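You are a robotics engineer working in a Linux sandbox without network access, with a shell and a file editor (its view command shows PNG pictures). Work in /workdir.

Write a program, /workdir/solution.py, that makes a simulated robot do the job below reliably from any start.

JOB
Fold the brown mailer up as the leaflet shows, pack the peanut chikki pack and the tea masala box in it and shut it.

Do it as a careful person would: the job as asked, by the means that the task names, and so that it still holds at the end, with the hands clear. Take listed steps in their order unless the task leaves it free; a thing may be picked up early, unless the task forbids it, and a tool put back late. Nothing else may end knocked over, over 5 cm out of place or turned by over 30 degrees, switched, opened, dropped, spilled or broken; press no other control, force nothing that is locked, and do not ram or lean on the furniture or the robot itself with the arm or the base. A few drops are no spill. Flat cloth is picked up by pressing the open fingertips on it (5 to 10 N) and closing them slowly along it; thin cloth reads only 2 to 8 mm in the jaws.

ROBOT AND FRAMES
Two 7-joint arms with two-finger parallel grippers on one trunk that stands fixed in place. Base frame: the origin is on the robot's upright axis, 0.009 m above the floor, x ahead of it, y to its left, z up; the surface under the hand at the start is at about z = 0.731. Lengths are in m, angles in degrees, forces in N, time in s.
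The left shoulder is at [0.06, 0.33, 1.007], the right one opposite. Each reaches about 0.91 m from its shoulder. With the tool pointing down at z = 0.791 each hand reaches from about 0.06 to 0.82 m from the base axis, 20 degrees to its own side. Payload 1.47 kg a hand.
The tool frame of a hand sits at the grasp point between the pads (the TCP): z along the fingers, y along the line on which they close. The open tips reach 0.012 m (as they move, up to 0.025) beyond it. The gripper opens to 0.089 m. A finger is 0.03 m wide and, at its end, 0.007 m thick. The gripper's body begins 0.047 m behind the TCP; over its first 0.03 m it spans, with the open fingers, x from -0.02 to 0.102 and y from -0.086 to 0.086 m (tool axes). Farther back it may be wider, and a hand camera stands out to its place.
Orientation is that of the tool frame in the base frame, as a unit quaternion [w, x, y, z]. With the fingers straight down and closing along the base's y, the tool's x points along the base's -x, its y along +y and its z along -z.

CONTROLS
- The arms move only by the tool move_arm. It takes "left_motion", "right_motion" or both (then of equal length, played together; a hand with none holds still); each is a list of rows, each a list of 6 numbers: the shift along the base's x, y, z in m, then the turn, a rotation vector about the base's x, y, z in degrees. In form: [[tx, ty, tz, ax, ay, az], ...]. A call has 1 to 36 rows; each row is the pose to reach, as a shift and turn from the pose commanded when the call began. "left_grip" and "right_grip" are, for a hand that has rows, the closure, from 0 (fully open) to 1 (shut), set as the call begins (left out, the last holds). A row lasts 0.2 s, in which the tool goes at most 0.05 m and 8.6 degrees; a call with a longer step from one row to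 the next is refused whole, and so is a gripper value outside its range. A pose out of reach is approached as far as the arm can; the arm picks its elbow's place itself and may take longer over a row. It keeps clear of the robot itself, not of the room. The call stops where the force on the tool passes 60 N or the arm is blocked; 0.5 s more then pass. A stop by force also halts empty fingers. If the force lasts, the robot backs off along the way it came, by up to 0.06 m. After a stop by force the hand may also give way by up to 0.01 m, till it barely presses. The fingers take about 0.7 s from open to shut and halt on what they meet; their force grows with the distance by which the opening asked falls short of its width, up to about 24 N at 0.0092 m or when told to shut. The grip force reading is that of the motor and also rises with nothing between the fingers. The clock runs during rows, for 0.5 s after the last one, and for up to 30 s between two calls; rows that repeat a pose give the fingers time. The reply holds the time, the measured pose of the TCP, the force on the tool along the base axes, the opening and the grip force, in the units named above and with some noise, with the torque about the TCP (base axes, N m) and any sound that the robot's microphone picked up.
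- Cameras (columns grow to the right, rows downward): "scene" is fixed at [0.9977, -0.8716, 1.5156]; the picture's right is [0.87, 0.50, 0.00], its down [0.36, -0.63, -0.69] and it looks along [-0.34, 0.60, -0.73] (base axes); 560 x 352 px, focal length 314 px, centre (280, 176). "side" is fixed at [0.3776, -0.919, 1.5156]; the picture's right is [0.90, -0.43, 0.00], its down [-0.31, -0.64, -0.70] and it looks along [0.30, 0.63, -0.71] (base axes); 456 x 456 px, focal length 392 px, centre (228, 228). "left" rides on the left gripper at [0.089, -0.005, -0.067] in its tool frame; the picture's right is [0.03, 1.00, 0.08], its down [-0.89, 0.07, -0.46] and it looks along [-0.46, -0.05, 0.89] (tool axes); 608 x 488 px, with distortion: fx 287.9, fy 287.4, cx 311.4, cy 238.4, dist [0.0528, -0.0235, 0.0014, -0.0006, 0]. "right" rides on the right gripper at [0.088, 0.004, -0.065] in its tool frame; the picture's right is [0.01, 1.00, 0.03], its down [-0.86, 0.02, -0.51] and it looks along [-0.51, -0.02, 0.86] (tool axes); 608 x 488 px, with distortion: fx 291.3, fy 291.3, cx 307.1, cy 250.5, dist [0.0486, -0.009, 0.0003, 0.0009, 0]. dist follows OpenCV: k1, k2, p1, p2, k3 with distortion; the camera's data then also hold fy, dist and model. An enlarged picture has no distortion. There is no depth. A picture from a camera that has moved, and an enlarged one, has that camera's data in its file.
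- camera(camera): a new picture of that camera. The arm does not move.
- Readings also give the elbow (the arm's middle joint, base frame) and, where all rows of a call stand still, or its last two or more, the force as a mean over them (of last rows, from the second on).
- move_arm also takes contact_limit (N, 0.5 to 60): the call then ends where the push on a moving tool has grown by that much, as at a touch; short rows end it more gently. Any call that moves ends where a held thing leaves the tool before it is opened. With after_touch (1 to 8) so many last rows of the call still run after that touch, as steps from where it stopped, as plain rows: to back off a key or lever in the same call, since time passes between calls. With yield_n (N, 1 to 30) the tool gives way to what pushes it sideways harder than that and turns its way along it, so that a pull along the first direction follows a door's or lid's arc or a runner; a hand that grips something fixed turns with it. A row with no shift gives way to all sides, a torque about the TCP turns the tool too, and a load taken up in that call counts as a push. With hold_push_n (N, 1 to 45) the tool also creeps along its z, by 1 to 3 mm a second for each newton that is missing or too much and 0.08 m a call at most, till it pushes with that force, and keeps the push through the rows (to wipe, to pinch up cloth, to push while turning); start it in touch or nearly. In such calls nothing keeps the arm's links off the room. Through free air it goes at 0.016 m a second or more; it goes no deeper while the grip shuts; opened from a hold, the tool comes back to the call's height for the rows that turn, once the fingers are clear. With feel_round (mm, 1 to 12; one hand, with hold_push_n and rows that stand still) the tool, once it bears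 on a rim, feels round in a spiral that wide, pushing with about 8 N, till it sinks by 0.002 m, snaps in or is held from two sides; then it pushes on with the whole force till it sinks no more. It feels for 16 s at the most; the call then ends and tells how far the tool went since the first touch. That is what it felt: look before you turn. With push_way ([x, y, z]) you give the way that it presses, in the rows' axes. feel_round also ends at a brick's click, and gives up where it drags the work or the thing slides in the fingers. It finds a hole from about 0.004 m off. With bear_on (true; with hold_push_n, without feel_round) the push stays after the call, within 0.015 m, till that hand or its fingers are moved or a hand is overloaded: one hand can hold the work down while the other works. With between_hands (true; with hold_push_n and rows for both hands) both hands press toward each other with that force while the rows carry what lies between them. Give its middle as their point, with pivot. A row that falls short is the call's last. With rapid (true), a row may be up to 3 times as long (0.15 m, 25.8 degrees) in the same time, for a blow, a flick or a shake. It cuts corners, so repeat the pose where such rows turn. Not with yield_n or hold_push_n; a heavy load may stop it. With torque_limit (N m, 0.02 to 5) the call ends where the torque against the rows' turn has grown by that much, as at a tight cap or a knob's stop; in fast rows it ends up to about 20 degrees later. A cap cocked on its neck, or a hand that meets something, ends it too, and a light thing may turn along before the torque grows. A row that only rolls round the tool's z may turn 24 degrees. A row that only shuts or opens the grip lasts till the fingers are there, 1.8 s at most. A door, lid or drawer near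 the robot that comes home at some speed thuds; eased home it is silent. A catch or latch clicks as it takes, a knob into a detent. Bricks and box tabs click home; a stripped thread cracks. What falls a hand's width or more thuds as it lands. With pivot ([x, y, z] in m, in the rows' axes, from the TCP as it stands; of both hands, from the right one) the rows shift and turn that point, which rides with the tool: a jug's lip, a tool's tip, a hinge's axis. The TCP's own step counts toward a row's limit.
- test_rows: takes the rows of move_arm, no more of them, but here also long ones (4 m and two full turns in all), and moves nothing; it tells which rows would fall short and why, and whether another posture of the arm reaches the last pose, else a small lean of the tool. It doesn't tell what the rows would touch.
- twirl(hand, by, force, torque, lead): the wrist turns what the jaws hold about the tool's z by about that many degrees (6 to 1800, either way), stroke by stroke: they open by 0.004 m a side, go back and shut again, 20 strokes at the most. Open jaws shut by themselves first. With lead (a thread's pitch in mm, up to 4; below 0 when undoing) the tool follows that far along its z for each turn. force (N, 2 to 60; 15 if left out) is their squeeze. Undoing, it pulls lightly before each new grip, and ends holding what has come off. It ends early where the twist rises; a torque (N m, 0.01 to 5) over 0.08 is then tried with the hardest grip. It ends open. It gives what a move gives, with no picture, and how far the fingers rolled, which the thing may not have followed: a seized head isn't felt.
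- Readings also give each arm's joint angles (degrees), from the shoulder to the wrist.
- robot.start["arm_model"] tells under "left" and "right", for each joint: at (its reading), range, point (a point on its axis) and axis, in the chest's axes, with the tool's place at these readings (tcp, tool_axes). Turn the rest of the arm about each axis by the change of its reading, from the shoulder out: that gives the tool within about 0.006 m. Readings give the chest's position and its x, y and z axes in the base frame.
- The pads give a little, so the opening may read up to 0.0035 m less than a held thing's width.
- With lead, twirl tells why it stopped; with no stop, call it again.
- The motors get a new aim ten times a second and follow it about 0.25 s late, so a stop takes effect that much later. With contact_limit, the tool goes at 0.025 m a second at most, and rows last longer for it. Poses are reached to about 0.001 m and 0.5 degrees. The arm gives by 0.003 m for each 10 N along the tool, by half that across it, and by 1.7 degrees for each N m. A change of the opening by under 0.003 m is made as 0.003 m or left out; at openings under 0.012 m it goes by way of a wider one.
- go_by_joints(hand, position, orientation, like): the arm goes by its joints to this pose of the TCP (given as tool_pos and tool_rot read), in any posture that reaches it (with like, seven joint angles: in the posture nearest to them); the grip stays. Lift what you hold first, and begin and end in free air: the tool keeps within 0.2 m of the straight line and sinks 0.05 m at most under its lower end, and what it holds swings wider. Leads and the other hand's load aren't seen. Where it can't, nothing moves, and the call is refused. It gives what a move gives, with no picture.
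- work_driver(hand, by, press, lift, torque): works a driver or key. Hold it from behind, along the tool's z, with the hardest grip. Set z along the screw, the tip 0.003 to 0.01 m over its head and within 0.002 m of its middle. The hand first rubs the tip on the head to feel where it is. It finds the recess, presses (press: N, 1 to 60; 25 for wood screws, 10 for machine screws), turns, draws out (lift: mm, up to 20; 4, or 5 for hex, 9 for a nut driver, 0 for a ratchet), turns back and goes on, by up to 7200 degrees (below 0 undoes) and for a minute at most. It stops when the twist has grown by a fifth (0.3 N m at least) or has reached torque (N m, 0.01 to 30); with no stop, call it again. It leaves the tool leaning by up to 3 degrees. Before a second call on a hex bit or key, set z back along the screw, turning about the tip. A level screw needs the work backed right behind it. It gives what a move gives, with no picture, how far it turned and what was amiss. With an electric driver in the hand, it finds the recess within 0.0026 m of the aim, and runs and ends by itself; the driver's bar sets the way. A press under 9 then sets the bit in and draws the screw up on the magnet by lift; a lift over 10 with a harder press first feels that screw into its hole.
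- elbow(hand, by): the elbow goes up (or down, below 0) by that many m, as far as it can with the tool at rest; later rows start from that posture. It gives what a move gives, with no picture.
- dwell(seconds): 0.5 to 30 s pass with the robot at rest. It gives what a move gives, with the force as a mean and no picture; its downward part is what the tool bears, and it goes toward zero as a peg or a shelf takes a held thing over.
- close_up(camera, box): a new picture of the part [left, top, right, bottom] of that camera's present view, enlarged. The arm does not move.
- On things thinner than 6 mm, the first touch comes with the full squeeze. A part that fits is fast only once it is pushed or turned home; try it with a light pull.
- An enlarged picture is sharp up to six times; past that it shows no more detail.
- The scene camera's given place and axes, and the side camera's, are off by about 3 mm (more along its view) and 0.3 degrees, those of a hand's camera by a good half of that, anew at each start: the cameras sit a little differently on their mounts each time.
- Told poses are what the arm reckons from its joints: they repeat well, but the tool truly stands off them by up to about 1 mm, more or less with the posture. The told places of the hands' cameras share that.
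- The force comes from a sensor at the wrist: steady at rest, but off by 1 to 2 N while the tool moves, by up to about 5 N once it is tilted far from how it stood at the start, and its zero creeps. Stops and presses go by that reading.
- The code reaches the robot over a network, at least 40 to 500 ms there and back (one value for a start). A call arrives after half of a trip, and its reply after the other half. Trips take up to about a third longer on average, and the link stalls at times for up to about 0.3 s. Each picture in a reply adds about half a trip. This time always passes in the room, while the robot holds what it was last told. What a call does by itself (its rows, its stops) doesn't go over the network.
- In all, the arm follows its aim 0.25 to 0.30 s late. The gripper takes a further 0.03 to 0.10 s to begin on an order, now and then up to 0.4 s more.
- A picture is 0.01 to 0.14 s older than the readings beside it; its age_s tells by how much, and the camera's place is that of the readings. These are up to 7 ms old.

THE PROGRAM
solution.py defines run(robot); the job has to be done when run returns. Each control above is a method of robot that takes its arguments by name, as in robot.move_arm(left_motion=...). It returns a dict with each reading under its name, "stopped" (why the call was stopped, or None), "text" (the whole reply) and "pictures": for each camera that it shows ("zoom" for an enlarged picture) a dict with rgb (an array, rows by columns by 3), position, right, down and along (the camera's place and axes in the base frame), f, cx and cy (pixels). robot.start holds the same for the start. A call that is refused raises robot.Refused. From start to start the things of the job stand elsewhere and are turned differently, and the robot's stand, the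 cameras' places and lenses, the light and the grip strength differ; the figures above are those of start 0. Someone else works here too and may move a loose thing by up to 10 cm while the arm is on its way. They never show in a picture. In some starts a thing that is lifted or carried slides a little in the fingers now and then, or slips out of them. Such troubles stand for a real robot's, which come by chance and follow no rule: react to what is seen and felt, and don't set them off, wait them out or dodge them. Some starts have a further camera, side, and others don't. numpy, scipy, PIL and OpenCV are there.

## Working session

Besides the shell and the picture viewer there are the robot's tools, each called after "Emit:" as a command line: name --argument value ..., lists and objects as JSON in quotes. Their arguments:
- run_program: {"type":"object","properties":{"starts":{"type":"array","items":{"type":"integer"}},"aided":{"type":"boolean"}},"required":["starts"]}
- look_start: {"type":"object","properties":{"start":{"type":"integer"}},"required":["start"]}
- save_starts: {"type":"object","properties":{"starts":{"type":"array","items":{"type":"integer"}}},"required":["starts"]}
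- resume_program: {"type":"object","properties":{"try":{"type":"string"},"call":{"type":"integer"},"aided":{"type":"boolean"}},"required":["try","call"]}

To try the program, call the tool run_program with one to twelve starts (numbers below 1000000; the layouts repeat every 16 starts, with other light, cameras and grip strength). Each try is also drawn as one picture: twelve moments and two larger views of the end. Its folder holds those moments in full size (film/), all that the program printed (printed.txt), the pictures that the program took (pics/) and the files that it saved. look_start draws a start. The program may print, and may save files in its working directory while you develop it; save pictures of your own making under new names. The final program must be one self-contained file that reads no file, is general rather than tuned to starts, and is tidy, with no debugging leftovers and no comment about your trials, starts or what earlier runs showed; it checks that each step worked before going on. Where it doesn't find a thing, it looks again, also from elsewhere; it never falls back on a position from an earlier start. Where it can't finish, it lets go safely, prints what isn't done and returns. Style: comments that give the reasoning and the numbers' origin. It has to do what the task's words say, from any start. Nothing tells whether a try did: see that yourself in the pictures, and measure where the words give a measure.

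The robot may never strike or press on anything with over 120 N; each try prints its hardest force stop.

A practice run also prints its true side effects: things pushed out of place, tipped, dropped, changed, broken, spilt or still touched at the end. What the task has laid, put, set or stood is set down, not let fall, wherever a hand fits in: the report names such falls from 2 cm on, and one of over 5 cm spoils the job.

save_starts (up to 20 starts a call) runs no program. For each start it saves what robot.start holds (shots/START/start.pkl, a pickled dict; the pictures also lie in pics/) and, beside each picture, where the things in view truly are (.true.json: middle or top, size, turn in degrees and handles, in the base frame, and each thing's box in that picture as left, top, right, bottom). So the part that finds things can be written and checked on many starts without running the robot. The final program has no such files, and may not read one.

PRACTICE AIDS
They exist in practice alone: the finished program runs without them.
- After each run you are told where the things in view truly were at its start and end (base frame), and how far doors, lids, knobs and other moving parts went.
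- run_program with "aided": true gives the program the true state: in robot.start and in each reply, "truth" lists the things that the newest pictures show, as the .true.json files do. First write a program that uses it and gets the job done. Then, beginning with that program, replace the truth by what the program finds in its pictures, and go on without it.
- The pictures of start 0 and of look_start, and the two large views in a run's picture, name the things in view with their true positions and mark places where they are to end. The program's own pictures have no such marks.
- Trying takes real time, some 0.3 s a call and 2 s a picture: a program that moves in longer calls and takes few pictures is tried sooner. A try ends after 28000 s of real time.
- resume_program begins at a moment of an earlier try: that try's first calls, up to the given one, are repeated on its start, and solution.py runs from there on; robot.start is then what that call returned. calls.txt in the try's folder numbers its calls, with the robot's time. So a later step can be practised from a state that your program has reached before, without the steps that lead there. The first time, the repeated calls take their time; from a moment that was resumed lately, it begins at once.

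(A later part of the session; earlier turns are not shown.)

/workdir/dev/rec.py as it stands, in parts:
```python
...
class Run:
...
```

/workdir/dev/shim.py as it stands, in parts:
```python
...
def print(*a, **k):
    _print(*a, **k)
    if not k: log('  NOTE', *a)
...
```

Emit:
run_program --starts '[160,161,163,164,166,167]'

```text
start 160: the program ran to its end; ended at 120 s after 68 calls; force stops 0; side effects: none; picture: runs/068_start160/film.png
truly, at the start (base frame, m): brown mailer middle [0.58, -0.034, 0.732], turned -87.0 degrees; peanut chikki pack middle [0.659, 0.258, 0.74], turned -74.0 degrees; brown mailer inside top [0.584, -0.034, 0.734], turned -87.0 degrees; tea masala box middle [0.681, -0.282, 0.741], turned -124.0 degrees; brown mailer right inner wall middle [0.591, -0.228, 0.732], turned to 0.0 degrees (shut 90.0, open 0.0); brown mailer right wall top middle [0.589, -0.194, 0.732], turned to 0.0 degrees (shut 90.0, open 0.0); brown mailer right outer wall middle [0.587, -0.159, 0.732], turned to -0.0 degrees (shut 90.0, open 0.0); brown mailer right front ear middle [0.502, -0.153, 0.732], turned to -0.0 degrees (shut 90.0, open 0.0); brown mailer right back ear middle [0.67, -0.143, 0.732], turned to 0.0 degrees (shut 90.0, open 0.0); brown mailer front wall middle [0.495, -0.039, 0.732], turned to -0.0 degrees (shut 90.0, open 0.0); brown mailer right lid wing middle [0.755, -0.129, 0.732], turned to 0.0 degrees (shut 90.0, open 0.0); brown mailer back wall middle [0.665, -0.029, 0.732], turned to -0.0 degrees (shut 90.0, open 0.0); brown mailer left front ear middle [0.489, 0.075, 0.732], turned to -0.0 degrees (shut 90.0, open 0.0); brown mailer left inner wall middle [0.569, 0.16, 0.732], turned to 0.0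 degrees (shut 90.0, open 0.0); brown mailer left wall top middle [0.571, 0.125, 0.732], turned to 0.0 degrees (shut 90.0, open 0.0); brown mailer left outer wall middle [0.573, 0.091, 0.732], turned to -0.0 degrees (shut 90.0, open 0.0)
truly, at the end (base frame, m): brown mailer middle [0.58, -0.034, 0.732], turned -87.0 degrees; peanut chikki pack middle [0.659, 0.258, 0.74], turned -74.0 degrees; brown mailer inside top [0.584, -0.034, 0.734], turned -87.0 degrees; tea masala box middle [0.681, -0.282, 0.741], turned -124.0 degrees; brown mailer right outer wall middle [0.587, -0.159, 0.732], turned to -0.0 degrees (shut 90.0, open 0.0); brown mailer right wall top middle [0.589, -0.194, 0.732], turned to 0.0 degrees (shut 90.0, open 0.0); brown mailer right inner wall middle [0.591, -0.228, 0.732], turned to 0.0 degrees (shut 90.0, open 0.0); brown mailer right front ear middle [0.502, -0.153, 0.732], turned to -0.0 degrees (shut 90.0, open 0.0); brown mailer right back ear middle [0.67, -0.143, 0.732], turned to 0.0 degrees (shut 90.0, open 0.0); brown mailer front wall middle [0.495, -0.039, 0.732], turned to -0.0 degrees (shut 90.0, open 0.0); brown mailer left inner wall middle [0.569, 0.16, 0.732], turned to 0.0 degrees (shut 90.0, open 0.0); brown mailer back wall middle [0.665, -0.029, 0.732], turned to -0.0 degrees (shut 90.0, open 0.0); brown mailer left front ear middle [0.489, 0.075, 0.732], turned to -0.0 degrees (shut 90.0, open 0.0); brown mailer left wall top middle [0.571, 0.125, 0.732], turned to 0.0 degrees (shut 90.0, open 0.0); brown mailer right lid wing middle [0.755, -0.129, 0.732], turned to 0.0 degrees (shut 90.0, open 0.0); brown mailer left outer wall middle [0.573, 0.091, 0.732], turned to -0.0 degrees (shut 90.0, open 0.0)
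truly, parts that move: brown mailer right inner wall turns from 90 (shut) to 0 (open) degrees: 0 at the start, 0 to 0 on the way, 0 at the end; brown mailer right wall top turns from 90 (shut) to 0 (open) degrees: 0 at the start, 0 to 0 on the way, 0 at the end; brown mailer right outer wall turns from 90 (shut) to 0 (open) degrees: -0 at the start, -0 to -0 on the way, -0 at the end; brown mailer right front ear turns from 90 (shut) to 0 (open) degrees: -0 at the start, -0 to -0 on the way, -0 at the end; brown mailer right back ear turns from 90 (shut) to 0 (open) degrees: 0 at the start, 0 to 0 on the way, 0 at the end; brown mailer front wall turns from 90 (shut) to 0 (open) degrees: -0 at the start, -0 to -0 on the way, -0 at the end; brown mailer right lid wing turns from 90 (shut) to 0 (open) degrees: 0 at the start, 0 to 0 on the way, 0 at the end; brown mailer back wall turns from 90 (shut) to 0 (open) degrees: -0 at the start, -0 to -0 on the way, -0 at the end
Trying again: the views of the mailer do not agree.
Trying again: the views of the mailer do not agree.
Stopped, as the views of the mailer do not agree. Not done: folding the mailer up, packing it, shutting it.

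start 161: the program ran to its end; ended at 1205 s after 566 calls; force stops 0; side effects: none; picture: runs/068_start161/film.png
truly, at the start (base frame, m): brown mailer middle [0.594, -0.035, 0.743], turned -111.0 degrees; peanut chikki pack middle [0.643, 0.304, 0.75], turned -104.0 degrees; brown mailer inside top [0.598, -0.036, 0.744], turned -111.0 degrees; tea masala box middle [0.589, -0.319, 0.751], turned -144.0 degrees; brown mailer left front ear middle [0.555, 0.101, 0.743], turned to -0.0 degrees (shut 90.0, open 0.0); brown mailer front wall middle [0.514, -0.005, 0.743], turned to 0.0 degrees (shut 90.0, open 0.0); brown mailer right inner wall middle [0.526, -0.217, 0.743], turned to 0.0 degrees (shut 90.0, open 0.0); brown mailer left outer wall middle [0.638, 0.082, 0.743], turned to -0.0 degrees (shut 90.0, open 0.0); brown mailer right wall top middle [0.538, -0.185, 0.743], turned to 0.0 degrees (shut 90.0, open 0.0); brown mailer left wall top middle [0.65, 0.115, 0.743], turned to 0.0 degrees (shut 90.0, open 0.0); brown mailer left inner wall middle [0.662, 0.147, 0.743], turned to 0.0 degrees (shut 90.0, open 0.0); brown mailer right back ear middle [0.633, -0.171, 0.743], turned to 0.0 degrees (shut 90.0, open 0.0); wheat flour canister middle [0.538, -0.583, 0.794], turned -18.0 degrees; brown mailer right outer wall middle [0.55, -0.152, 0.743], turned to -0.0 degrees (shut 90.0, open 0.0); brown mailer right lid wing middle [0.716, -0.193, 0.743], turned to 0.0 degrees (shut 90.0, open 0.0); brown mailer right front ear middle [0.476, -0.112, 0.743], turned to -0.0 degrees (shut 90.0, open 0.0)
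truly, at the end (base frame, m): brown mailer middle [0.591, -0.017, 0.743], turned -89.0 degrees; peanut chikki pack middle [0.602, -0.051, 0.753], turned -179.0 degrees; brown mailer inside top [0.595, -0.017, 0.744], turned -89.0 degrees; tea masala box middle [0.6, 0.016, 0.754], turned 1.0 degrees; brown mailer right wall top middle [0.593, -0.107, 0.806], turned to 89.8 degrees (shut 90.0, open 0.0); brown mailer left wall top middle [0.59, 0.074, 0.806], turned to 91.1 degrees (shut 90.0, open 0.0); brown mailer right front ear middle [0.562, -0.107, 0.773], turned to 89.5 degrees (shut 90.0, open 0.0); brown mailer right outer wall middle [0.593, -0.11, 0.775], turned to 89.6 degrees (shut 90.0, open 0.0); brown mailer right lid wing middle [0.593, -0.099, 0.782], turned to 89.6 degrees (shut 90.0, open 0.0); brown mailer right inner wall middle [0.592, -0.103, 0.775], turned to 89.5 degrees (shut 90.0, open 0.0); brown mailer left lid wing middle [0.591, 0.065, 0.782], turned to 90.1 degrees (shut 90.0, open 0.0); brown mailer left front ear middle [0.56, 0.073, 0.773], turned to 89.5 degrees (shut 90.0, open 0.0); brown mailer left outer wall middle [0.59, 0.077, 0.775], turned to 89.6 degrees (shut 90.0, open 0.0); brown mailer left inner wall middle [0.59, 0.07, 0.775], turned to 88.3 degrees (shut 90.0, open 0.0); brown mailer right back ear middle [0.622, -0.106, 0.773], turned to 89.5 degrees (shut 90.0, open 0.0); brown mailer lid middle [0.592, -0.017, 0.805], turned to 89.7 degrees (shut 90.0, open 0.0)
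truly, parts that move: brown mailer left front ear turns from 90 (shut) to 0 (open) degrees: -0 at the start, -0 to 162.6 on the way, 89.5 at the end; brown mailer front wall turns from 90 (shut) to 0 (open) degrees: 0 at the start, 0 to 128.7 on the way, 89.3 at the end; brown mailer right inner wall turns from 90 (shut) to 0 (open) degrees: 0 at the start, 0 to 110 on the way, 89.5 at the end; brown mailer left outer wall turns from 90 (shut) to 0 (open) degrees: -0 at the start, -0 to 101.4 on the way, 89.6 at the end; brown mailer right wall top turns from 90 (shut) to 0 (open) degrees: 0 at the start, 0 to 99 on the way, 89.8 at the end; brown mailer left wall top turns from 90 (shut) to 0 (open) degrees: 0 at the start, 0 to 98.5 on the way, 91.1 at the end; brown mailer left inner wall turns from 90 (shut) to 0 (open) degrees: 0 at the start, 0 to 108.5 on the way, 88.3 at the end; brown mailer right back ear turns from 90 (shut) to 0 (open) degrees: 0 at the start, 0 to 154 on the way, 89.5 at the end

start 163: the program ran to its end; ended at 1236 s after 582 calls; force stops 0; side effects: none; picture: runs/068_start163/film.png
truly, at the start (base frame, m): brown mailer middle [0.597, 0.019, 0.747], turned -73.0 degrees; peanut chikki pack middle [0.729, 0.315, 0.754], turned -125.0 degrees; brown mailer inside top [0.601, 0.02, 0.748], turned -73.0 degrees; tea masala box middle [0.639, -0.315, 0.756], turned -85.0 degrees; brown mailer right front ear middle [0.55, -0.115, 0.747], turned to -0.0 degrees (shut 90.0, open 0.0); brown mailer right inner wall middle [0.654, -0.167, 0.747], turned to 0.0 degrees (shut 90.0, open 0.0); brown mailer right wall top middle [0.644, -0.134, 0.747], turned to 0.0 degrees (shut 90.0, open 0.0); brown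 mailer right outer wall middle [0.634, -0.101, 0.747], turned to -0.0 degrees (shut 90.0, open 0.0); brown mailer front wall middle [0.516, -0.006, 0.747], turned to 0.0 degrees (shut 90.0, open 0.0); steel tumbler middle [0.681, 0.527, 0.798], turned 125.0 degrees; brown mailer right back ear middle [0.711, -0.065, 0.747], turned to 0.0 degrees (shut 90.0, open 0.0)
truly, at the end (base frame, m): brown mailer middle [0.59, 0.007, 0.747], turned -89.0 degrees; peanut chikki pack middle [0.599, -0.027, 0.757], turned 180.0 degrees; brown mailer inside top [0.594, 0.007, 0.748], turned -89.0 degrees; tea masala box middle [0.601, 0.041, 0.759], turned 1.0 degrees; brown mailer left wall top middle [0.589, 0.097, 0.81], turned to 92.9 degrees (shut 90.0, open 0.0); brown mailer right wall top middle [0.591, -0.083, 0.81], turned to 91.0 degrees (shut 90.0, open 0.0); brown mailer left front ear middle [0.558, 0.097, 0.777], turned to 89.5 degrees (shut 90.0, open 0.0); brown mailer left outer wall middle [0.588, 0.101, 0.779], turned to 89.6 degrees (shut 90.0, open 0.0); brown mailer left lid wing middle [0.589, 0.088, 0.786], turned to 91.7 degrees (shut 90.0, open 0.0); brown mailer left inner wall middle [0.589, 0.094, 0.778], turned to 86.4 degrees (shut 90.0, open 0.0); brown mailer right lid wing middle [0.591, -0.074, 0.786], turned to 91.0 degrees (shut 90.0, open 0.0); brown mailer right front ear middle [0.56, -0.083, 0.777], turned to 89.5 degrees (shut 90.0, open 0.0); brown mailer right outer wall middle [0.591, -0.086, 0.779], turned to 89.6 degrees (shut 90.0, open 0.0); brown mailer left back ear middle [0.618, 0.098, 0.776], turned to 89.5 degrees (shut 90.0, open 0.0); brown mailer right inner wall middle [0.591, -0.079, 0.779], turned to 88.4 degrees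 (shut 90.0, open 0.0); brown mailer lid middle [0.59, 0.007, 0.809], turned to 89.7 degrees (shut 90.0, open 0.0)
truly, parts that move: brown mailer right front ear turns from 90 (shut) to 0 (open) degrees: -0 at the start, -0 to 160.6 on the way, 89.5 at the end; brown mailer right inner wall turns from 90 (shut) to 0 (open) degrees: 0 at the start, 0 to 106.4 on the way, 88.4 at the end; brown mailer right wall top turns from 90 (shut) to 0 (open) degrees: 0 at the start, 0 to 96.2 on the way, 91 at the end; brown mailer right outer wall turns from 90 (shut) to 0 (open) degrees: -0 at the start, -0 to 101.6 on the way, 89.6 at the end; brown mailer front wall turns from 90 (shut) to 0 (open) degrees: 0 at the start, 0 to 132.1 on the way, 89.2 at the end; brown mailer right back ear turns from 90 (shut) to 0 (open) degrees: 0 at the start, 0 to 157.7 on the way, 89.5 at the end; brown mailer left outer wall turns from 90 (shut) to 0 (open) degrees: -0 at the start, -0 to 90.4 on the way, 89.6 at the end; brown mailer left wall top turns from 90 (shut) to 0 (open) degrees: 0 at the start, 0 to 99.1 on the way, 92.9 at the end

start 164: the program ran to its end; ended at 1173 s after 561 calls; force stops 0; side effects: none; picture: runs/068_start164/film.png
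truly, at the start (base frame, m): brown mailer middle [0.603, -0.073, 0.733], turned -110.0 degrees; peanut chikki pack middle [0.691, 0.315, 0.74], turned -95.0 degrees; brown mailer inside top [0.607, -0.075, 0.734], turned -110.0 degrees; tea masala box middle [0.668, -0.331, 0.742], turned -121.0 degrees; brown mailer left front ear middle [0.563, 0.062, 0.733], turned to -0.0 degrees (shut 90.0, open 0.0); brown mailer front wall middle [0.523, -0.044, 0.733], turned to 0.0 degrees (shut 90.0, open 0.0); brown mailer left outer wall middle [0.646, 0.044, 0.733], turned to -0.0 degrees (shut 90.0, open 0.0); brown mailer left wall top middle [0.658, 0.077, 0.733], turned to 0.0 degrees (shut 90.0, open 0.0); brown mailer left inner wall middle [0.67, 0.109, 0.733], turned to 0.0 degrees (shut 90.0, open 0.0); brown mailer right front ear middle [0.485, -0.151, 0.733], turned to -0.0 degrees (shut 90.0, open 0.0); brown mailer right inner wall middle [0.536, -0.256, 0.733], turned to 0.0 degrees (shut 90.0, open 0.0); brown mailer right wall top middle [0.548, -0.223, 0.733], turned to 0.0 degrees (shut 90.0, open 0.0); brown mailer right outer wall middle [0.56, -0.191, 0.733], turned to -0.0 degrees (shut 90.0, open 0.0); brown mailer left back ear middle [0.721, 0.004, 0.733], turned to 0.0 degrees (shut 90.0, open 0.0); brown mailer back wall middle [0.683, -0.103, 0.733], turned to -0.0 degrees (shut 90.0, open 0.0); brown mailer right back ear middle [0.643, -0.209, 0.733], turned to 0.0 degrees (shut 90.0, open 0.0)
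truly, at the end (base frame, m): brown mailer middle [0.607, -0.045, 0.733], turned -81.0 degrees; peanut chikki pack middle [0.619, -0.077, 0.743], turned -172.0 degrees; brown mailer inside top [0.611, -0.044, 0.734], turned -81.0 degrees; tea masala box middle [0.615, -0.009, 0.745], turned 9.0 degrees; brown mailer left wall top middle [0.593, 0.045, 0.796], turned to 91.4 degrees (shut 90.0, open 0.0); brown mailer right wall top middle [0.621, -0.134, 0.796], turned to 91.2 degrees (shut 90.0, open 0.0); brown mailer left front ear middle [0.563, 0.04, 0.763], turned to 89.5 degrees (shut 90.0, open 0.0); brown mailer left outer wall middle [0.593, 0.048, 0.765], turned to 89.6 degrees (shut 90.0, open 0.0); brown mailer left lid wing middle [0.595, 0.036, 0.772], turned to 90.5 degrees (shut 90.0, open 0.0); brown mailer left inner wall middle [0.594, 0.041, 0.765], turned to 88.0 degrees (shut 90.0, open 0.0); brown mailer right lid wing middle [0.62, -0.125, 0.772], turned to 90.1 degrees (shut 90.0, open 0.0); brown mailer right front ear middle [0.591, -0.138, 0.763], turned to 89.5 degrees (shut 90.0, open 0.0); brown mailer left back ear middle [0.623, 0.049, 0.763], turned to 89.5 degrees (shut 90.0, open 0.0); brown mailer lid middle [0.608, -0.044, 0.795], turned to 90.1 degrees (shut 90.0, open 0.0); brown mailer right outer wall middle [0.621, -0.137, 0.765], turned to 89.6 degrees (shut 90.0, open 0.0); brown mailer right inner wall middle [0.62, -0.13, 0.765], turned to 88.2 degrees (shut 90.0, open 0.0)
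truly, parts that move: brown mailer left front ear turns from 90 (shut) to 0 (open) degrees: -0 at the start, -0 to 162.9 on the way, 89.5 at the end; brown mailer front wall turns from 90 (shut) to 0 (open) degrees: 0 at the start, 0 to 128.7 on the way, 89.3 at the end; brown mailer left outer wall turns from 90 (shut) to 0 (open) degrees: -0 at the start, -0 to 100.6 on the way, 89.6 at the end; brown mailer left wall top turns from 90 (shut) to 0 (open) degrees: 0 at the start, 0 to 98 on the way, 91.4 at the end; brown mailer left inner wall turns from 90 (shut) to 0 (open) degrees: 0 at the start, 0 to 107.7 on the way, 88 at the end; brown mailer right front ear turns from 90 (shut) to 0 (open) degrees: -0 at the start, -0 to 156.1 on the way, 89.5 at the end; brown mailer right inner wall turns from 90 (shut) to 0 (open) degrees: 0 at the start, 0 to 107.9 on the way, 88.2 at the end; brown mailer right wall top turns from 90 (shut) to 0 (open) degrees: 0 at the start, 0 to 99.4 on the way, 91.2 at the end

start 166: the program ran to its end; ended at 1400 s after 574 calls; force stops 0; side effects: none; picture: runs/068_start166/film.png
truly, at the start (base frame, m): brown mailer middle [0.588, 0.018, 0.733], turned -87.0 degrees; peanut chikki pack middle [0.682, 0.236, 0.741], turned -43.0 degrees; brown mailer inside top [0.592, 0.018, 0.735], turned -87.0 degrees; tea masala box middle [0.566, -0.29, 0.741], turned -76.0 degrees; brown mailer right inner wall middle [0.598, -0.176, 0.733], turned to 0.0 degrees (shut 90.0, open 0.0); brown mailer right wall top middle [0.596, -0.142, 0.733], turned to 0.0 degrees (shut 90.0, open 0.0); brown mailer right front ear middle [0.51, -0.101, 0.733], turned to -0.0 degrees (shut 90.0, open 0.0); brown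 mailer right outer wall middle [0.594, -0.107, 0.733], turned to -0.0 degrees (shut 90.0, open 0.0); brown mailer right back ear middle [0.678, -0.092, 0.733], turned to 0.0 degrees (shut 90.0, open 0.0); tamarind canister middle [0.693, -0.497, 0.786], turned -37.0 degrees; brown mailer front wall middle [0.503, 0.013, 0.733], turned to -0.0 degrees (shut 90.0, open 0.0); brown mailer left front ear middle [0.498, 0.127, 0.733], turned to -0.0 degrees (shut 90.0, open 0.0); brown mailer left inner wall middle [0.577, 0.211, 0.733], turned to 0.0 degrees (shut 90.0, open 0.0); brown mailer left wall top middle [0.579, 0.177, 0.733], turned to 0.0 degrees (shut 90.0, open 0.0); brown mailer left outer wall middle [0.581, 0.142, 0.733], turned to -0.0 degrees (shut 90.0, open 0.0); brown mailer right lid wing middle [0.763, -0.078, 0.733], turned to 0.0 degrees (shut 90.0, open 0.0)
truly, at the end (base frame, m): brown mailer middle [0.578, 0.001, 0.733], turned -97.0 degrees; peanut chikki pack middle [0.578, -0.033, 0.744], turned 173.0 degrees; brown mailer inside top [0.582, 0.0, 0.735], turned -97.0 degrees; tea masala box middle [0.591, 0.036, 0.744], turned -6.0 degrees; brown mailer right wall top middle [0.568, -0.089, 0.796], turned to 92.9 degrees (shut 90.0, open 0.0); brown mailer left wall top middle [0.589, 0.09, 0.796], turned to 90.8 degrees (shut 90.0, open 0.0); brown mailer right front ear middle [0.538, -0.085, 0.764], turned to 89.5 degrees (shut 90.0, open 0.0); brown mailer right outer wall middle [0.568, -0.092, 0.765], turned to 89.6 degrees (shut 90.0, open 0.0); brown mailer right lid wing middle [0.57, -0.08, 0.772], turned to 91.1 degrees (shut 90.0, open 0.0); brown mailer right inner wall middle [0.568, -0.085, 0.765], turned to 86.4 degrees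 (shut 90.0, open 0.0); brown mailer left lid wing middle [0.588, 0.082, 0.772], turned to 90.2 degrees (shut 90.0, open 0.0); brown mailer left front ear middle [0.558, 0.094, 0.764], turned to 89.5 degrees (shut 90.0, open 0.0); brown mailer right back ear middle [0.598, -0.092, 0.763], turned to 89.5 degrees (shut 90.0, open 0.0); brown mailer left outer wall middle [0.589, 0.094, 0.765], turned to 89.6 degrees (shut 90.0, open 0.0); brown mailer lid middle [0.579, 0.001, 0.796], turned to 90.0 degrees (shut 90.0, open 0.0); brown mailer left inner wall middle [0.588, 0.087, 0.765], turned to 88.5 degrees (shut 90.0, open 0.0)
truly, parts that move: brown mailer right inner wall turns from 90 (shut) to 0 (open) degrees: 0 at the start, 0 to 109.4 on the way, 86.4 at the end; brown mailer right wall top turns from 90 (shut) to 0 (open) degrees: 0 at the start, 0 to 94 on the way, 92.9 at the end; brown mailer right front ear turns from 90 (shut) to 0 (open) degrees: -0 at the start, -0 to 163.1 on the way, 89.5 at the end; brown mailer right outer wall turns from 90 (shut) to 0 (open) degrees: -0 at the start, -0 to 100.8 on the way, 89.6 at the end; brown mailer right back ear turns from 90 (shut) to 0 (open) degrees: 0 at the start, 0 to 160.2 on the way, 89.5 at the end; brown mailer front wall turns from 90 (shut) to 0 (open) degrees: -0 at the start, -0 to 130.9 on the way, 89.3 at the end; brown mailer left front ear turns from 90 (shut) to 0 (open) degrees: -0 at the start, -0 to 156.4 on the way, 89.5 at the end; brown mailer left inner wall turns from 90 (shut) to 0 (open) degrees: 0 at the start, 0 to 108 on the way, 88.5 at the end

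start 167: the program ran to its end; ended at 1282 s after 585 calls; force stops 0; side effects: none; picture: runs/068_start167/film.png
truly, at the start (base frame, m): brown mailer middle [0.594, -0.065, 0.747], turned -124.0 degrees; peanut chikki pack middle [0.636, 0.237, 0.753], turned -107.0 degrees; brown mailer inside top [0.597, -0.068, 0.748], turned -124.0 degrees; tea masala box middle [0.6, -0.372, 0.755], turned -83.0 degrees; brown mailer right inner wall middle [0.484, -0.226, 0.747], turned to 0.0 degrees (shut 90.0, open 0.0); brown mailer right wall top middle [0.504, -0.197, 0.747], turned to 0.0 degrees (shut 90.0, open 0.0); brown mailer front wall middle [0.523, -0.017, 0.747], turned to 0.0 degrees (shut 90.0, open 0.0); brown mailer left front ear middle [0.588, 0.076, 0.747], turned to -0.0 degrees (shut 90.0, open 0.0); brown mailer right outer wall middle [0.523, -0.168, 0.747], turned to -0.0 degrees (shut 90.0, open 0.0); brown mailer right back ear middle [0.599, -0.207, 0.747], turned to 0.0 degrees (shut 90.0, open 0.0); brown mailer right front ear middle [0.46, -0.112, 0.747], turned to -0.0 degrees (shut 90.0, open 0.0); brown mailer left outer wall middle [0.664, 0.038, 0.747], turned to -0.0 degrees (shut 90.0, open 0.0); brown mailer left wall top middle [0.684, 0.067, 0.747], turned to 0.0 degrees (shut 90.0, open 0.0); wheat flour canister middle [0.479, -0.561, 0.798], turned -112.0 degrees; brown mailer right lid wing middle [0.674, -0.248, 0.747], turned to 0.0 degrees (shut 90.0, open 0.0); brown mailer left inner wall middle [0.703, 0.095, 0.747], turned to 0.0 degrees (shut 90.0, open 0.0)
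truly, at the end (base frame, m): brown mailer middle [0.595, -0.045, 0.747], turned -95.0 degrees; peanut chikki pack middle [0.597, -0.079, 0.756], turned 175.0 degrees; brown mailer inside top [0.599, -0.045, 0.748], turned -95.0 degrees; tea masala box middle [0.607, -0.012, 0.758], turned -4.0 degrees; brown mailer right wall top middle [0.588, -0.135, 0.81], turned to 91.4 degrees (shut 90.0, open 0.0); brown mailer left wall top middle [0.603, 0.045, 0.81], turned to 87.5 degrees (shut 90.0, open 0.0); brown mailer right front ear middle [0.558, -0.132, 0.777], turned to 89.5 degrees (shut 90.0, open 0.0); brown mailer right outer wall middle [0.588, -0.138, 0.778], turned to 89.6 degrees (shut 90.0, open 0.0); brown mailer right lid wing middle [0.589, -0.127, 0.787], turned to 89.3 degrees (shut 90.0, open 0.0); brown mailer right inner wall middle [0.588, -0.131, 0.778], turned to 87.9 degrees (shut 90.0, open 0.0); brown mailer left lid wing middle [0.602, 0.037, 0.787], turned to 91.2 degrees (shut 90.0, open 0.0); brown mailer left front ear middle [0.572, 0.048, 0.777], turned to 89.5 degrees (shut 90.0, open 0.0); brown mailer right back ear middle [0.618, -0.137, 0.776], turned to 89.5 degrees (shut 90.0, open 0.0); brown mailer lid middle [0.596, -0.045, 0.81], turned to 88.9 degrees (shut 90.0, open 0.0); brown mailer left outer wall middle [0.603, 0.049, 0.778], turned to 89.6 degrees (shut 90.0, open 0.0); brown mailer left inner wall middle [0.602, 0.041, 0.779], turned to 91.8 degrees (shut 90.0, open 0.0)
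truly, parts that move: brown mailer right inner wall turns from 90 (shut) to 0 (open) degrees: 0 at the start, 0 to 107.1 on the way, 87.9 at the end; brown mailer right wall top turns from 90 (shut) to 0 (open) degrees: 0 at the start, 0 to 98.8 on the way, 91.4 at the end; brown mailer front wall turns from 90 (shut) to 0 (open) degrees: 0 at the start, 0 to 124.4 on the way, 89.3 at the end; brown mailer left front ear turns from 90 (shut) to 0 (open) degrees: -0 at the start, -0 to 161.3 on the way, 89.5 at the end; brown mailer right outer wall turns from 90 (shut) to 0 (open) degrees: -0 at the start, -0 to 90.4 on the way, 89.6 at the end; brown mailer right back ear turns from 90 (shut) to 0 (open) degrees: 0 at the start, 0 to 158.2 on the way, 89.5 at the end; brown mailer right front ear turns from 90 (shut) to 0 (open) degrees: -0 at the start, -0 to 158.1 on the way, 89.5 at the end; brown mailer left outer wall turns from 90 (shut) to 0 (open) degrees: -0 at the start, -0 to 101.4 on the way, 89.6 at the end
Trying the tea masala box again: something is in the way of the right hand.
```

```bash
cd /workdir; cat dev/rec.py; grep SEEN runs/068_start160/log.txt | cut -c1-200; python3 - <<'E'
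import sys; sys.path.insert(0,'dev')
from rec import *
r=Run('068_start160')
from PIL import Image
ims=[]
for i,x in enumerate(r.rec[:14]):
    print(i,x['n'],x['hand'],x['zoom'],x['by'][:3],x['origin'],round(x['yaw'],1))
E
```

```text
"rebuild the Views of a recorded run offline"
import sys,pickle,glob,types,os; sys.path.insert(0,'/workdir/dev')
from tools import *
src=''.join(open('/workdir/dev/'+f).read() for f in ('p1_core.py','p2_eyes.py','p3_job.py','armmodel.py')); exec(src)
np.set_printoptions(precision=1,suppress=True,linewidth=200)
class Run:
    def __init__(s,name):
        s.d=glob.glob('/workdir/runs/%s'%name)[0]; s.R=pickle.load(open(s.d+'/rec.pkl','rb'))
        s.fs=[f for f in sorted(glob.glob(s.d+'/pics/*.png')) if not os.path.basename(f).startswith('000')]
        js=[json.load(open(f[:-3]+'json')) for f in s.fs]; s.files=[]; k=0
        for r in s.R:
            while not (np.allclose(js[k]['position'],r['picture']['position'],atol=2e-4) and abs(js[k]['f']-r['picture']['f'])<.2): k+=1
            s.files.append(s.fs[k]); k+=1
    def view(s,i):
        r=s.R[i]; rb=types.SimpleNamespace(start={'arm_model':ARM_MODEL,'chest position':[0,0,1.007],**r['reply']}); m=Mailer()
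        m.origin,m.yaw,m.folds=r['origin'].copy(),r['yaw'],dict(r['folds'])
        H={n:Hand(rb,m,n) for n in ('left','right')}; H['left'].other,H['right'].other=H['right'],H['left']; h=H[r['hand']]; h.mount[:]=r['mount']
        v=View(h,dict(r['picture'],rgb=np.array(Image.open(s.files[i]).convert('RGB'))),s.view(i-1) if r['zoom'] else None)
        v.truth={t['name'].replace('brown mailer ',''):t for t in r['truth'] or ()}; return v
    def by(s,name): return [i for i,r in enumerate(s.R) if not r['zoom'] and r['by'][1]==name]
  SEEN #25  | [579.4 -33.8 732.3] 3.3 the views of the mailer do not agree [0. 0. 0. 0. 0. 0.] [0. 0. 0. 0. 0. 0.]
  SEEN #47  | [579.4 -33.6 732.3] 3.3 the views of the mailer do not agree [0. 0. 0. 0. 0. 0.] [0. 0. 0. 0. 0. 0.]
  SEEN #69  | [579.4 -33.7 732.5] 3.3 the views of the mailer do not agree [0. 0. 0. 0. 0. 0.] [0. 0. 0. 0. 0. 0.]Traceback (most recent call last):
  File "<stdin>", line 6, in <module>
AttributeError: 'Run' object has no attribute 'rec'
```

```bash
cd /workdir && ls dev && cat dev/p2_eyes.py
```

```text
a.png
all.sh
all_left.png
all_right.png
all_scene.png
all_side.png
armmodel.py
blank.png
exp.py
exp2.py
exp3.py
exp4.py
exp5.py
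exp6.py
exp7.py
exp8.py
f.sh
g.sh
lay.py
lib0.py
loc.py
log.sh
mk.sh
old
p1_core.py
p1_core_v48.py
p2_eyes.py
p3_job.py
p3_job_v48.py
p3_job_v61.py
p3_overbend_draft.txt
reach.py
rec.py
rs.py
shim.py
sim.py
sum.py
sw.py
swept.py
tools.py
tops.sh
z.py


# ---------------------------------------------------------------- seeing

LOOKOUT = 330.0  # height of a hand that looks: over the open lid and over bottles on the table


class View:
    """A picture from a hand's camera, or an enlarged part of a `wide` one, in colours relative to the table's grey."""

    def __init__(self, hand, picture, wide=None):
        self.hand, self.masks = hand, {}
        self.position = np.array(picture['position']) * 1000
        self.told_axes = np.array([picture['right'], picture['down'], picture['along']]).T
        self.lens = np.array([[picture['f'], 0, picture['cx'] - 0.5],
                              [0, picture.get('fy', picture['f']), picture['cy'] - 0.5], [0, 0, 1]])
        # The 4 keeps the logarithm calm in dark places, and leaves 0 where undistorting has no data.
        rgb = cv2.undistort(picture['rgb'].astype(np.float32) + 4, self.lens, np.array(picture.get('dist', [0.0] * 5)))
        self.shape = rgb.shape[:2]
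        hidden = (rgb.min(axis=2) < 3) | self.silhouette(hand.parts()[:4] + hand.other.parts())
        self.hidden = cv2.dilate(hidden.astype(np.uint8), np.ones((9, 9)), borderValue=1) > 0
        smooth = np.maximum(cv2.GaussianBlur(rgb, (0, 0), 0.8), 1)
        grey = self.grey_from(wide, smooth) if wide else self.table_grey(smooth)
        self.rgb, self.logs = rgb / grey, np.log(smooth / grey)

    def table_grey(self, image):
        """The table is the least warm of the large things round the mailer."""
        around = self.project(self.hand.mailer.origin + grid(np.arange(-60, 260, 10), np.arange(-560, 570, 10), 0))
        around = around[~self.at(self.hidden, around)]
        colours = self.at(image, around) if len(around) else image.reshape(-1, 3)
        warmth = np.log(colours) @ WARM
        return np.median(colours[np.abs(warmth - np.sort(warmth)[len(warmth) // 5]) < 0.12], axis=0)

    def grey_from(self, wide, image):
        """An enlarged picture has its own brightness and cast; the same spots in both pictures tell the difference."""
        pixels = grid(np.arange(20, self.shape[1], 30), np.arange(20, self.shape[0], 30), 0)[:, :2]
        spots = np.array([self.on_plane(pixel, MIDDLE[2]) for pixel in pixels])
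        return np.median(self.at(image, pixels) / np.exp(wide.at(wide.logs, wide.project(spots))), axis=0)

    def closer(self, thing):
        """An enlarged view of the thing."""
        pixels, size = self.project(np.vstack(thing.parts())), np.array(self.shape[::-1])
        half = size / 2 * np.clip(((np.ptp(pixels, axis=0) + 40) / size).max(), 0.25, 1)
        middle = np.clip((pixels.min(axis=0) + pixels.max(axis=0)) / 2, half, size - half)
        box = np.r_[middle - half, middle + half].astype(int).tolist()
        return View(self.hand, self.hand.robot.close_up(camera=self.hand.name, box=box)['pictures']['zoom'], self)

    def eye(self):
        """The camera's true place and axes, as far as they are known."""
        axes = self.told_axes @ turn(self.hand.mount[3:], 1)
        return self.position + axes @ self.hand.mount[:3], axes

    def project(self, points):
        place, axes = self.eye()
        local = (points - place) @ axes @ self.lens.T
        return local[..., :2] / np.maximum(local[..., 2:], 10)

    def on_plane(self, pixel, z):
        place, axes = self.eye()
        ray = axes @ np.linalg.solve(self.lens, (*pixel, 1))
        return place + ray * (z - place[2]) / min(ray[2], -0.05)

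    def at(self, image, pixels):
        columns, rows = np.moveaxis(np.clip(np.rint(pixels), 0, np.array(self.shape[::-1]) - 1).astype(int), -1, 0)
        return image[rows, columns]

    def silhouette(self, parts):
        mask = np.zeros(self.shape, np.uint8)
        for part in parts:
            if ((part - self.position) @ self.told_axes[:, 2]).max() > 10:
                cv2.fillConvexPoly(mask, cv2.convexHull((self.project(part) * 8).astype(np.int32)), 1, shift=3)
        return mask > 0

    def drawn(self, thing):
        """Where the thing should show."""
        return self.silhouette(thing.parts()) & ~self.hidden

    def coloured(self, thing):
        """The patches that have the thing's colour, with its print filled in, numbered from 1."""
        key = thing, thing.threshold
        if key not in self.masks:
            mask = (self.logs @ thing.tint > thing.threshold).astype(np.uint8)
            mask = cv2.morphologyEx(mask, cv2.MORPH_CLOSE, np.ones((3, 3))) & ~self.hidden
            rims = cv2.findContours(mask, cv2.RETR_EXTERNAL, cv2.CHAIN_APPROX_SIMPLE)[0]
            self.masks[key] = np.zeros(self.shape, np.uint8)
            for number, rim in enumerate((rim for rim in rims if cv2.contourArea(rim) > 80), 1):
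                cv2.drawContours(self.masks[key], [rim], 0, number, -1)
        return self.masks[key]

    def middle(self, mask, z):
        """The point at height z under the middle of a patch."""
        moments = cv2.moments(mask.astype(np.uint8), True)
        return self.on_plane(np.array([moments['m10'], moments['m01']]) / max(moments['m00'], 1), z)

    def overlap(self, thing, seen):
        drawn = self.drawn(thing)
        return np.count_nonzero(drawn & seen) / max(np.count_nonzero(drawn | seen), 1)

    def outline(self, thing, reach):
        """Points every 3 px along the outline that the thing should have, and the picture's edge within `reach` px.
        Gives each point's two corners and share between them, its outward normal, the edge, and how far off it is."""
        parts, rows, first = thing.parts(), [], 0
        for part in parts:
            pixels = self.project(part)
            hull = cv2.convexHull(pixels.astype(np.float32), returnPoints=False).ravel()
            for a, b in zip(hull, np.roll(hull, -1)):
                along = pixels[b] - pixels[a]
                length = np.linalg.norm(along)
                rows += [(first + a, first + b, share, *(pixels[a] + share * along), *(along[::-1] * (1, -1) / length))
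                         for share in np.arange(2, length - 1, 3) / length]
            first += len(part)
        rows = np.reshape(rows, (-1, 7))
        across = rows[:, None, 3:5] + rows[:, None, 5:] * np.array([-3, 2, 4])[:, None]
        outermost = (self.at(self.silhouette(parts), across) == (True, False, False)).all(axis=1)
        rows = rows[outermost & ~self.at(self.hidden, across).any(axis=1)]
        points, normals = rows[:, 3:5], rows[:, 5:]

        # First the nearest step from the thing's colour to another, then the middle of its slope.
        steps = np.arange(-reach - 1, reach + 2)
        inside = self.at(self.coloured(thing), points[:, None] + normals[:, None] * steps[:, None]) > 0
        distance = np.where(inside[:, :-1] & ~inside[:, 1:], np.abs(steps[1:] - 0.5), np.inf)
        off = steps[1:][distance.argmin(axis=1)] - 0.5
        near = np.arange(-3, 3.1, 0.5)
        samples = points[:, None] + normals[:, None] * (off[:, None] + near)[..., None]
        slope = np.maximum(-np.diff(map_coordinates(self.rgb @ thing.tint, samples.T[::-1], order=1).T), 1e-6) ** 2
        off += slope @ (near[1:] - 0.25) / slope.sum(axis=1)
        edges = points + normals * off[:, None]
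        off[np.isinf(distance.min(axis=1)) | self.at(self.hidden, edges + 2 * normals)] = np.inf
        return rows[:, :2].astype(int), rows[:, 2:3], normals, edges, off

    def bears_out(self, thing, share=0.7):
        """Whether that share of the thing's outline has an edge within 2 px; a right fit has 0.8 of it or more."""
        off = self.outline(thing, 3)[4]
        return np.sum(np.abs(off) < 2) > share * max(len(off), 30)


def fit(thing, views, unknowns, reaches):
    """Move the unknowns, each given as (store, key, how far it may be off), till the thing's outline lies on the
    pictures' edges. Each round seeks edges within so many px; far ones count less, as they may be others'."""
    prior, slack = np.array([(store[key], slack) for store, key, slack in unknowns]).T

    def misses(change, outlines, reach):
        for (store, key, _), value in zip(unknowns, prior + slack * change):
            store[key] = value
        corners, all_misses = np.vstack(thing.parts()), [change]
        for view, (ends, share, normals, edges, off) in zip(views, outlines):
            points = view.project(corners[ends[:, 0]] * (1 - share) + corners[ends[:, 1]] * share)
            miss = ((points - edges) * normals).sum(axis=1)[np.isfinite(off)]
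            all_misses.append(miss / np.sqrt(1 + (3 * miss / reach) ** 2))
        return np.concatenate(all_misses)

    best = np.zeros(len(unknowns))
    for pixels in reaches:
        found = [view.outline(thing, pixels) for view in views]
        best = least_squares(misses, best, args=(found, pixels), max_nfev=5).x
        misses(best, found, pixels)


def placing(thing, mm=10, degrees=5):
    return [(thing.origin, 0, mm), (thing.origin, 1, mm), (vars(thing), 'yaw', degrees)]


def find(thing, view, z, least, **choices):
    """Lay the thing, with each mix of the `choices`, on each patch of its colour in the work area, and keep
    the best match. If that shares no more than the part `least` of its area, the thing stays as it was."""
    best, state = least, dict(vars(thing))
    for choice in product(*choices.values()):
        vars(thing).update(zip(choices, choice))
        patches = view.coloured(thing)
        for number in range(1, int(patches.max()) + 1):
            seen = patches == number
            thing.origin = place = view.middle(seen, z)
            if 430 < place[0] < 950 and abs(place[1]) < 580 and view.overlap(thing, seen) > 0.1:
                for _ in range(3):
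                    thing.origin = thing.origin + place - view.middle(view.drawn(thing), z)
                if view.overlap(thing, seen) > best:
                    best, state = view.overlap(thing, seen), dict(vars(thing))
    vars(thing).update(state)
    return best > least


def look(hand, at, camera, aside):
    """A view of the place `at`, from `aside` mm off toward the heading `camera`, between open fingers."""
    if not hand.other.busy and np.linalg.norm((hand.other.aim[0] - STANDBY)[:2]) > 60:
        hand.other.go((np.r_[STANDBY[:2], LOOKOUT], hand.other.aim[1]))
    position = at + hand.mirror @ heading(camera) * aside + LOOKOUT * W
    reach = (position - hand.arm.shoulder) * (1, 1, 0)
    position -= reach * max(1 - 610 / np.linalg.norm(reach), 0)  # as far as an upright hand gets at that height
    hand.swing_to((hand.local(position), tool(camera - hand.side * hand.mailer.yaw)))
    if hand.opening < WIDEST - 2:
        hand.go(hand.aim, grip=WIDEST)
    return View(hand, hand.robot.camera(camera=hand.name)['pictures'][hand.name])


def find_blank(hands):
    """Find the flat blank: first in the middle of the table, then to the sides and farther back."""
    mailer = hands[0].mailer
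    for offset, hand in product(((50, 0, 0), (50, 200, 0), (150, 100, 0)), hands):
        mailer.origin, mailer.yaw = np.array(MIDDLE), 0.0
        view = look(hand, mailer.origin + hand.mirror @ offset, 115, 150)
        if find(mailer, view, MIDDLE[2], 0.65, yaw=range(-180, 180, 10)):
            fit(mailer, [view], [*placing(mailer, 30, 10), (mailer.origin, 2, 15)], (24, 16, 10, 6, 3))
            if view.bears_out(mailer):
                return
    raise Failed('the flat mailer was not found')


def survey(hands):
    """Measure where the blank lies. Views from three sides also tell how each camera sits on its mount,
    and a touch gives the height, which pictures from above tell poorly."""
    mailer, toucher = hands[0].mailer, hands[1]
    find_blank(hands)
    views = [look(hand, mailer.origin + mailer.axes @ (60, 0, 0), camera, 130).closer(mailer)
             for hand in hands for camera in (-170, 10, 115)]
    mounts = [(hand.mount, k, slack) for hand in hands for k, slack in enumerate((0.5, 0.5, 0.8, 0.05, 0.05, 0.05))]
    fit(mailer, views, [*placing(mailer), (mailer.origin, 2, 10)], (12, 8))
    fit(mailer, views, placing(mailer) + mounts, (8, 5))
    if not all(view.bears_out(mailer) for view in views):
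        for hand in hands:
            hand.mount[:] = 0
        raise Failed('the views of the mailer do not agree')
    way_in = [tip_on((0, 30, CARD + w), tool(90)) for w in (97, 30, 6)]
    toucher.enter(way_in)
    if not (toucher.shift(-14 * W, step=1, touch=3) and toucher.bear(4 * W, within=4)):
        raise Failed('the mailer was not felt')
    mailer.origin[2] += toucher.position[2] - tip_z(0) - CARD
    toucher.leave(way_in[0])
    fit(mailer, views, placing(mailer) + mounts, (5, 3, 3))
    see_mailer(toucher)


def see_mailer(hand, doubtful=()):
    """Measure anew where the mailer stands and how far its creases are folded. The `doubtful` ones may have
    stayed anywhere short of their angle; where the view cannot tell, they keep it."""
    mailer = hand.mailer
    origin, yaw, folds = mailer.origin, mailer.yaw, mailer.folds
    for camera, aside in ((115, 160), (70, 160), (150, 200)):
        view = look(hand, origin + 20 * U, camera, aside)
        for shifted in (False, True):
            mailer.origin, mailer.folds = origin.copy(), dict(folds)
            if shifted:
                find(mailer, view, origin[2], 0.5, yaw=yaw + np.arange(-40, 41, 5))
            for name in doubtful:
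                scores = {}
                for angle in np.arange(folds[name] + 30, -7, -6):
                    mailer.folds[name] = angle
                    scores[angle] = view.overlap(mailer, view.coloured(mailer) > 0) - 1e-4 * abs(angle - folds[name])
                mailer.folds[name] = max(scores, key=scores.get)
            unknowns = placing(mailer) + [(mailer.folds, name, 2) for name in folds if mailer.raised(name)]
            fit(mailer, [view], unknowns, (12, 8, 5, 3, 3))
            if view.bears_out(mailer):
                fit(mailer, [view.closer(mailer)], unknowns, (5, 3))
                return
            mailer.origin, mailer.yaw, mailer.folds = origin, yaw, folds
    raise Failed('the mailer does not look as it should')


def hand_beside(hand, point):
    """The hand on whose side of the mailer a point lies."""
    return hand if hand.local(point)[1] > 0 else hand.other


def see_pack(hand, pack):
    """Find the pack, lying flat or on its edge: at its last known place, else round the mailer and in it."""
    mailer = hand.mailer
    offsets = (40, 290, 0), (170, 170, 0), (-90, 140, 0), (0, 10, 0)
    places = [mailer.origin + each.mirror @ offset for offset in offsets for each in (hand, hand.other)]
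    for place in places if pack.origin is None else [pack.origin, *places]:
        for _ in range(3):
            view = look(hand_beside(hand, place), place, -120, 25)
            if not find(pack, view, mailer.origin[2], 0.5, yaw=range(0, 180, 15), threshold=pack.thresholds,
                        size=np.array(PACK)[[[0, 1, 2], [0, 2, 1]]]):
                break
            unknowns = placing(pack) + [(pack.size, k, slack) for k, slack in enumerate((10, 5, 0.5))]
            fit(pack, [view], unknowns, (8, 5, 3))
            # Its sides are too dark to tell from the table, so it is measured only from nearly above.
            if np.linalg.norm(pack.origin - place) < 50:
                view = view.closer(pack)
                fit(pack, [view], unknowns, (10, 5, 3))
                if view.bears_out(pack, 0.6) and np.allclose(np.sort(pack.size), np.sort(PACK), rtol=0.3):
                    return
            place = pack.origin
    pack.origin = None
    raise Failed(f'the {pack.name} was not found')
```

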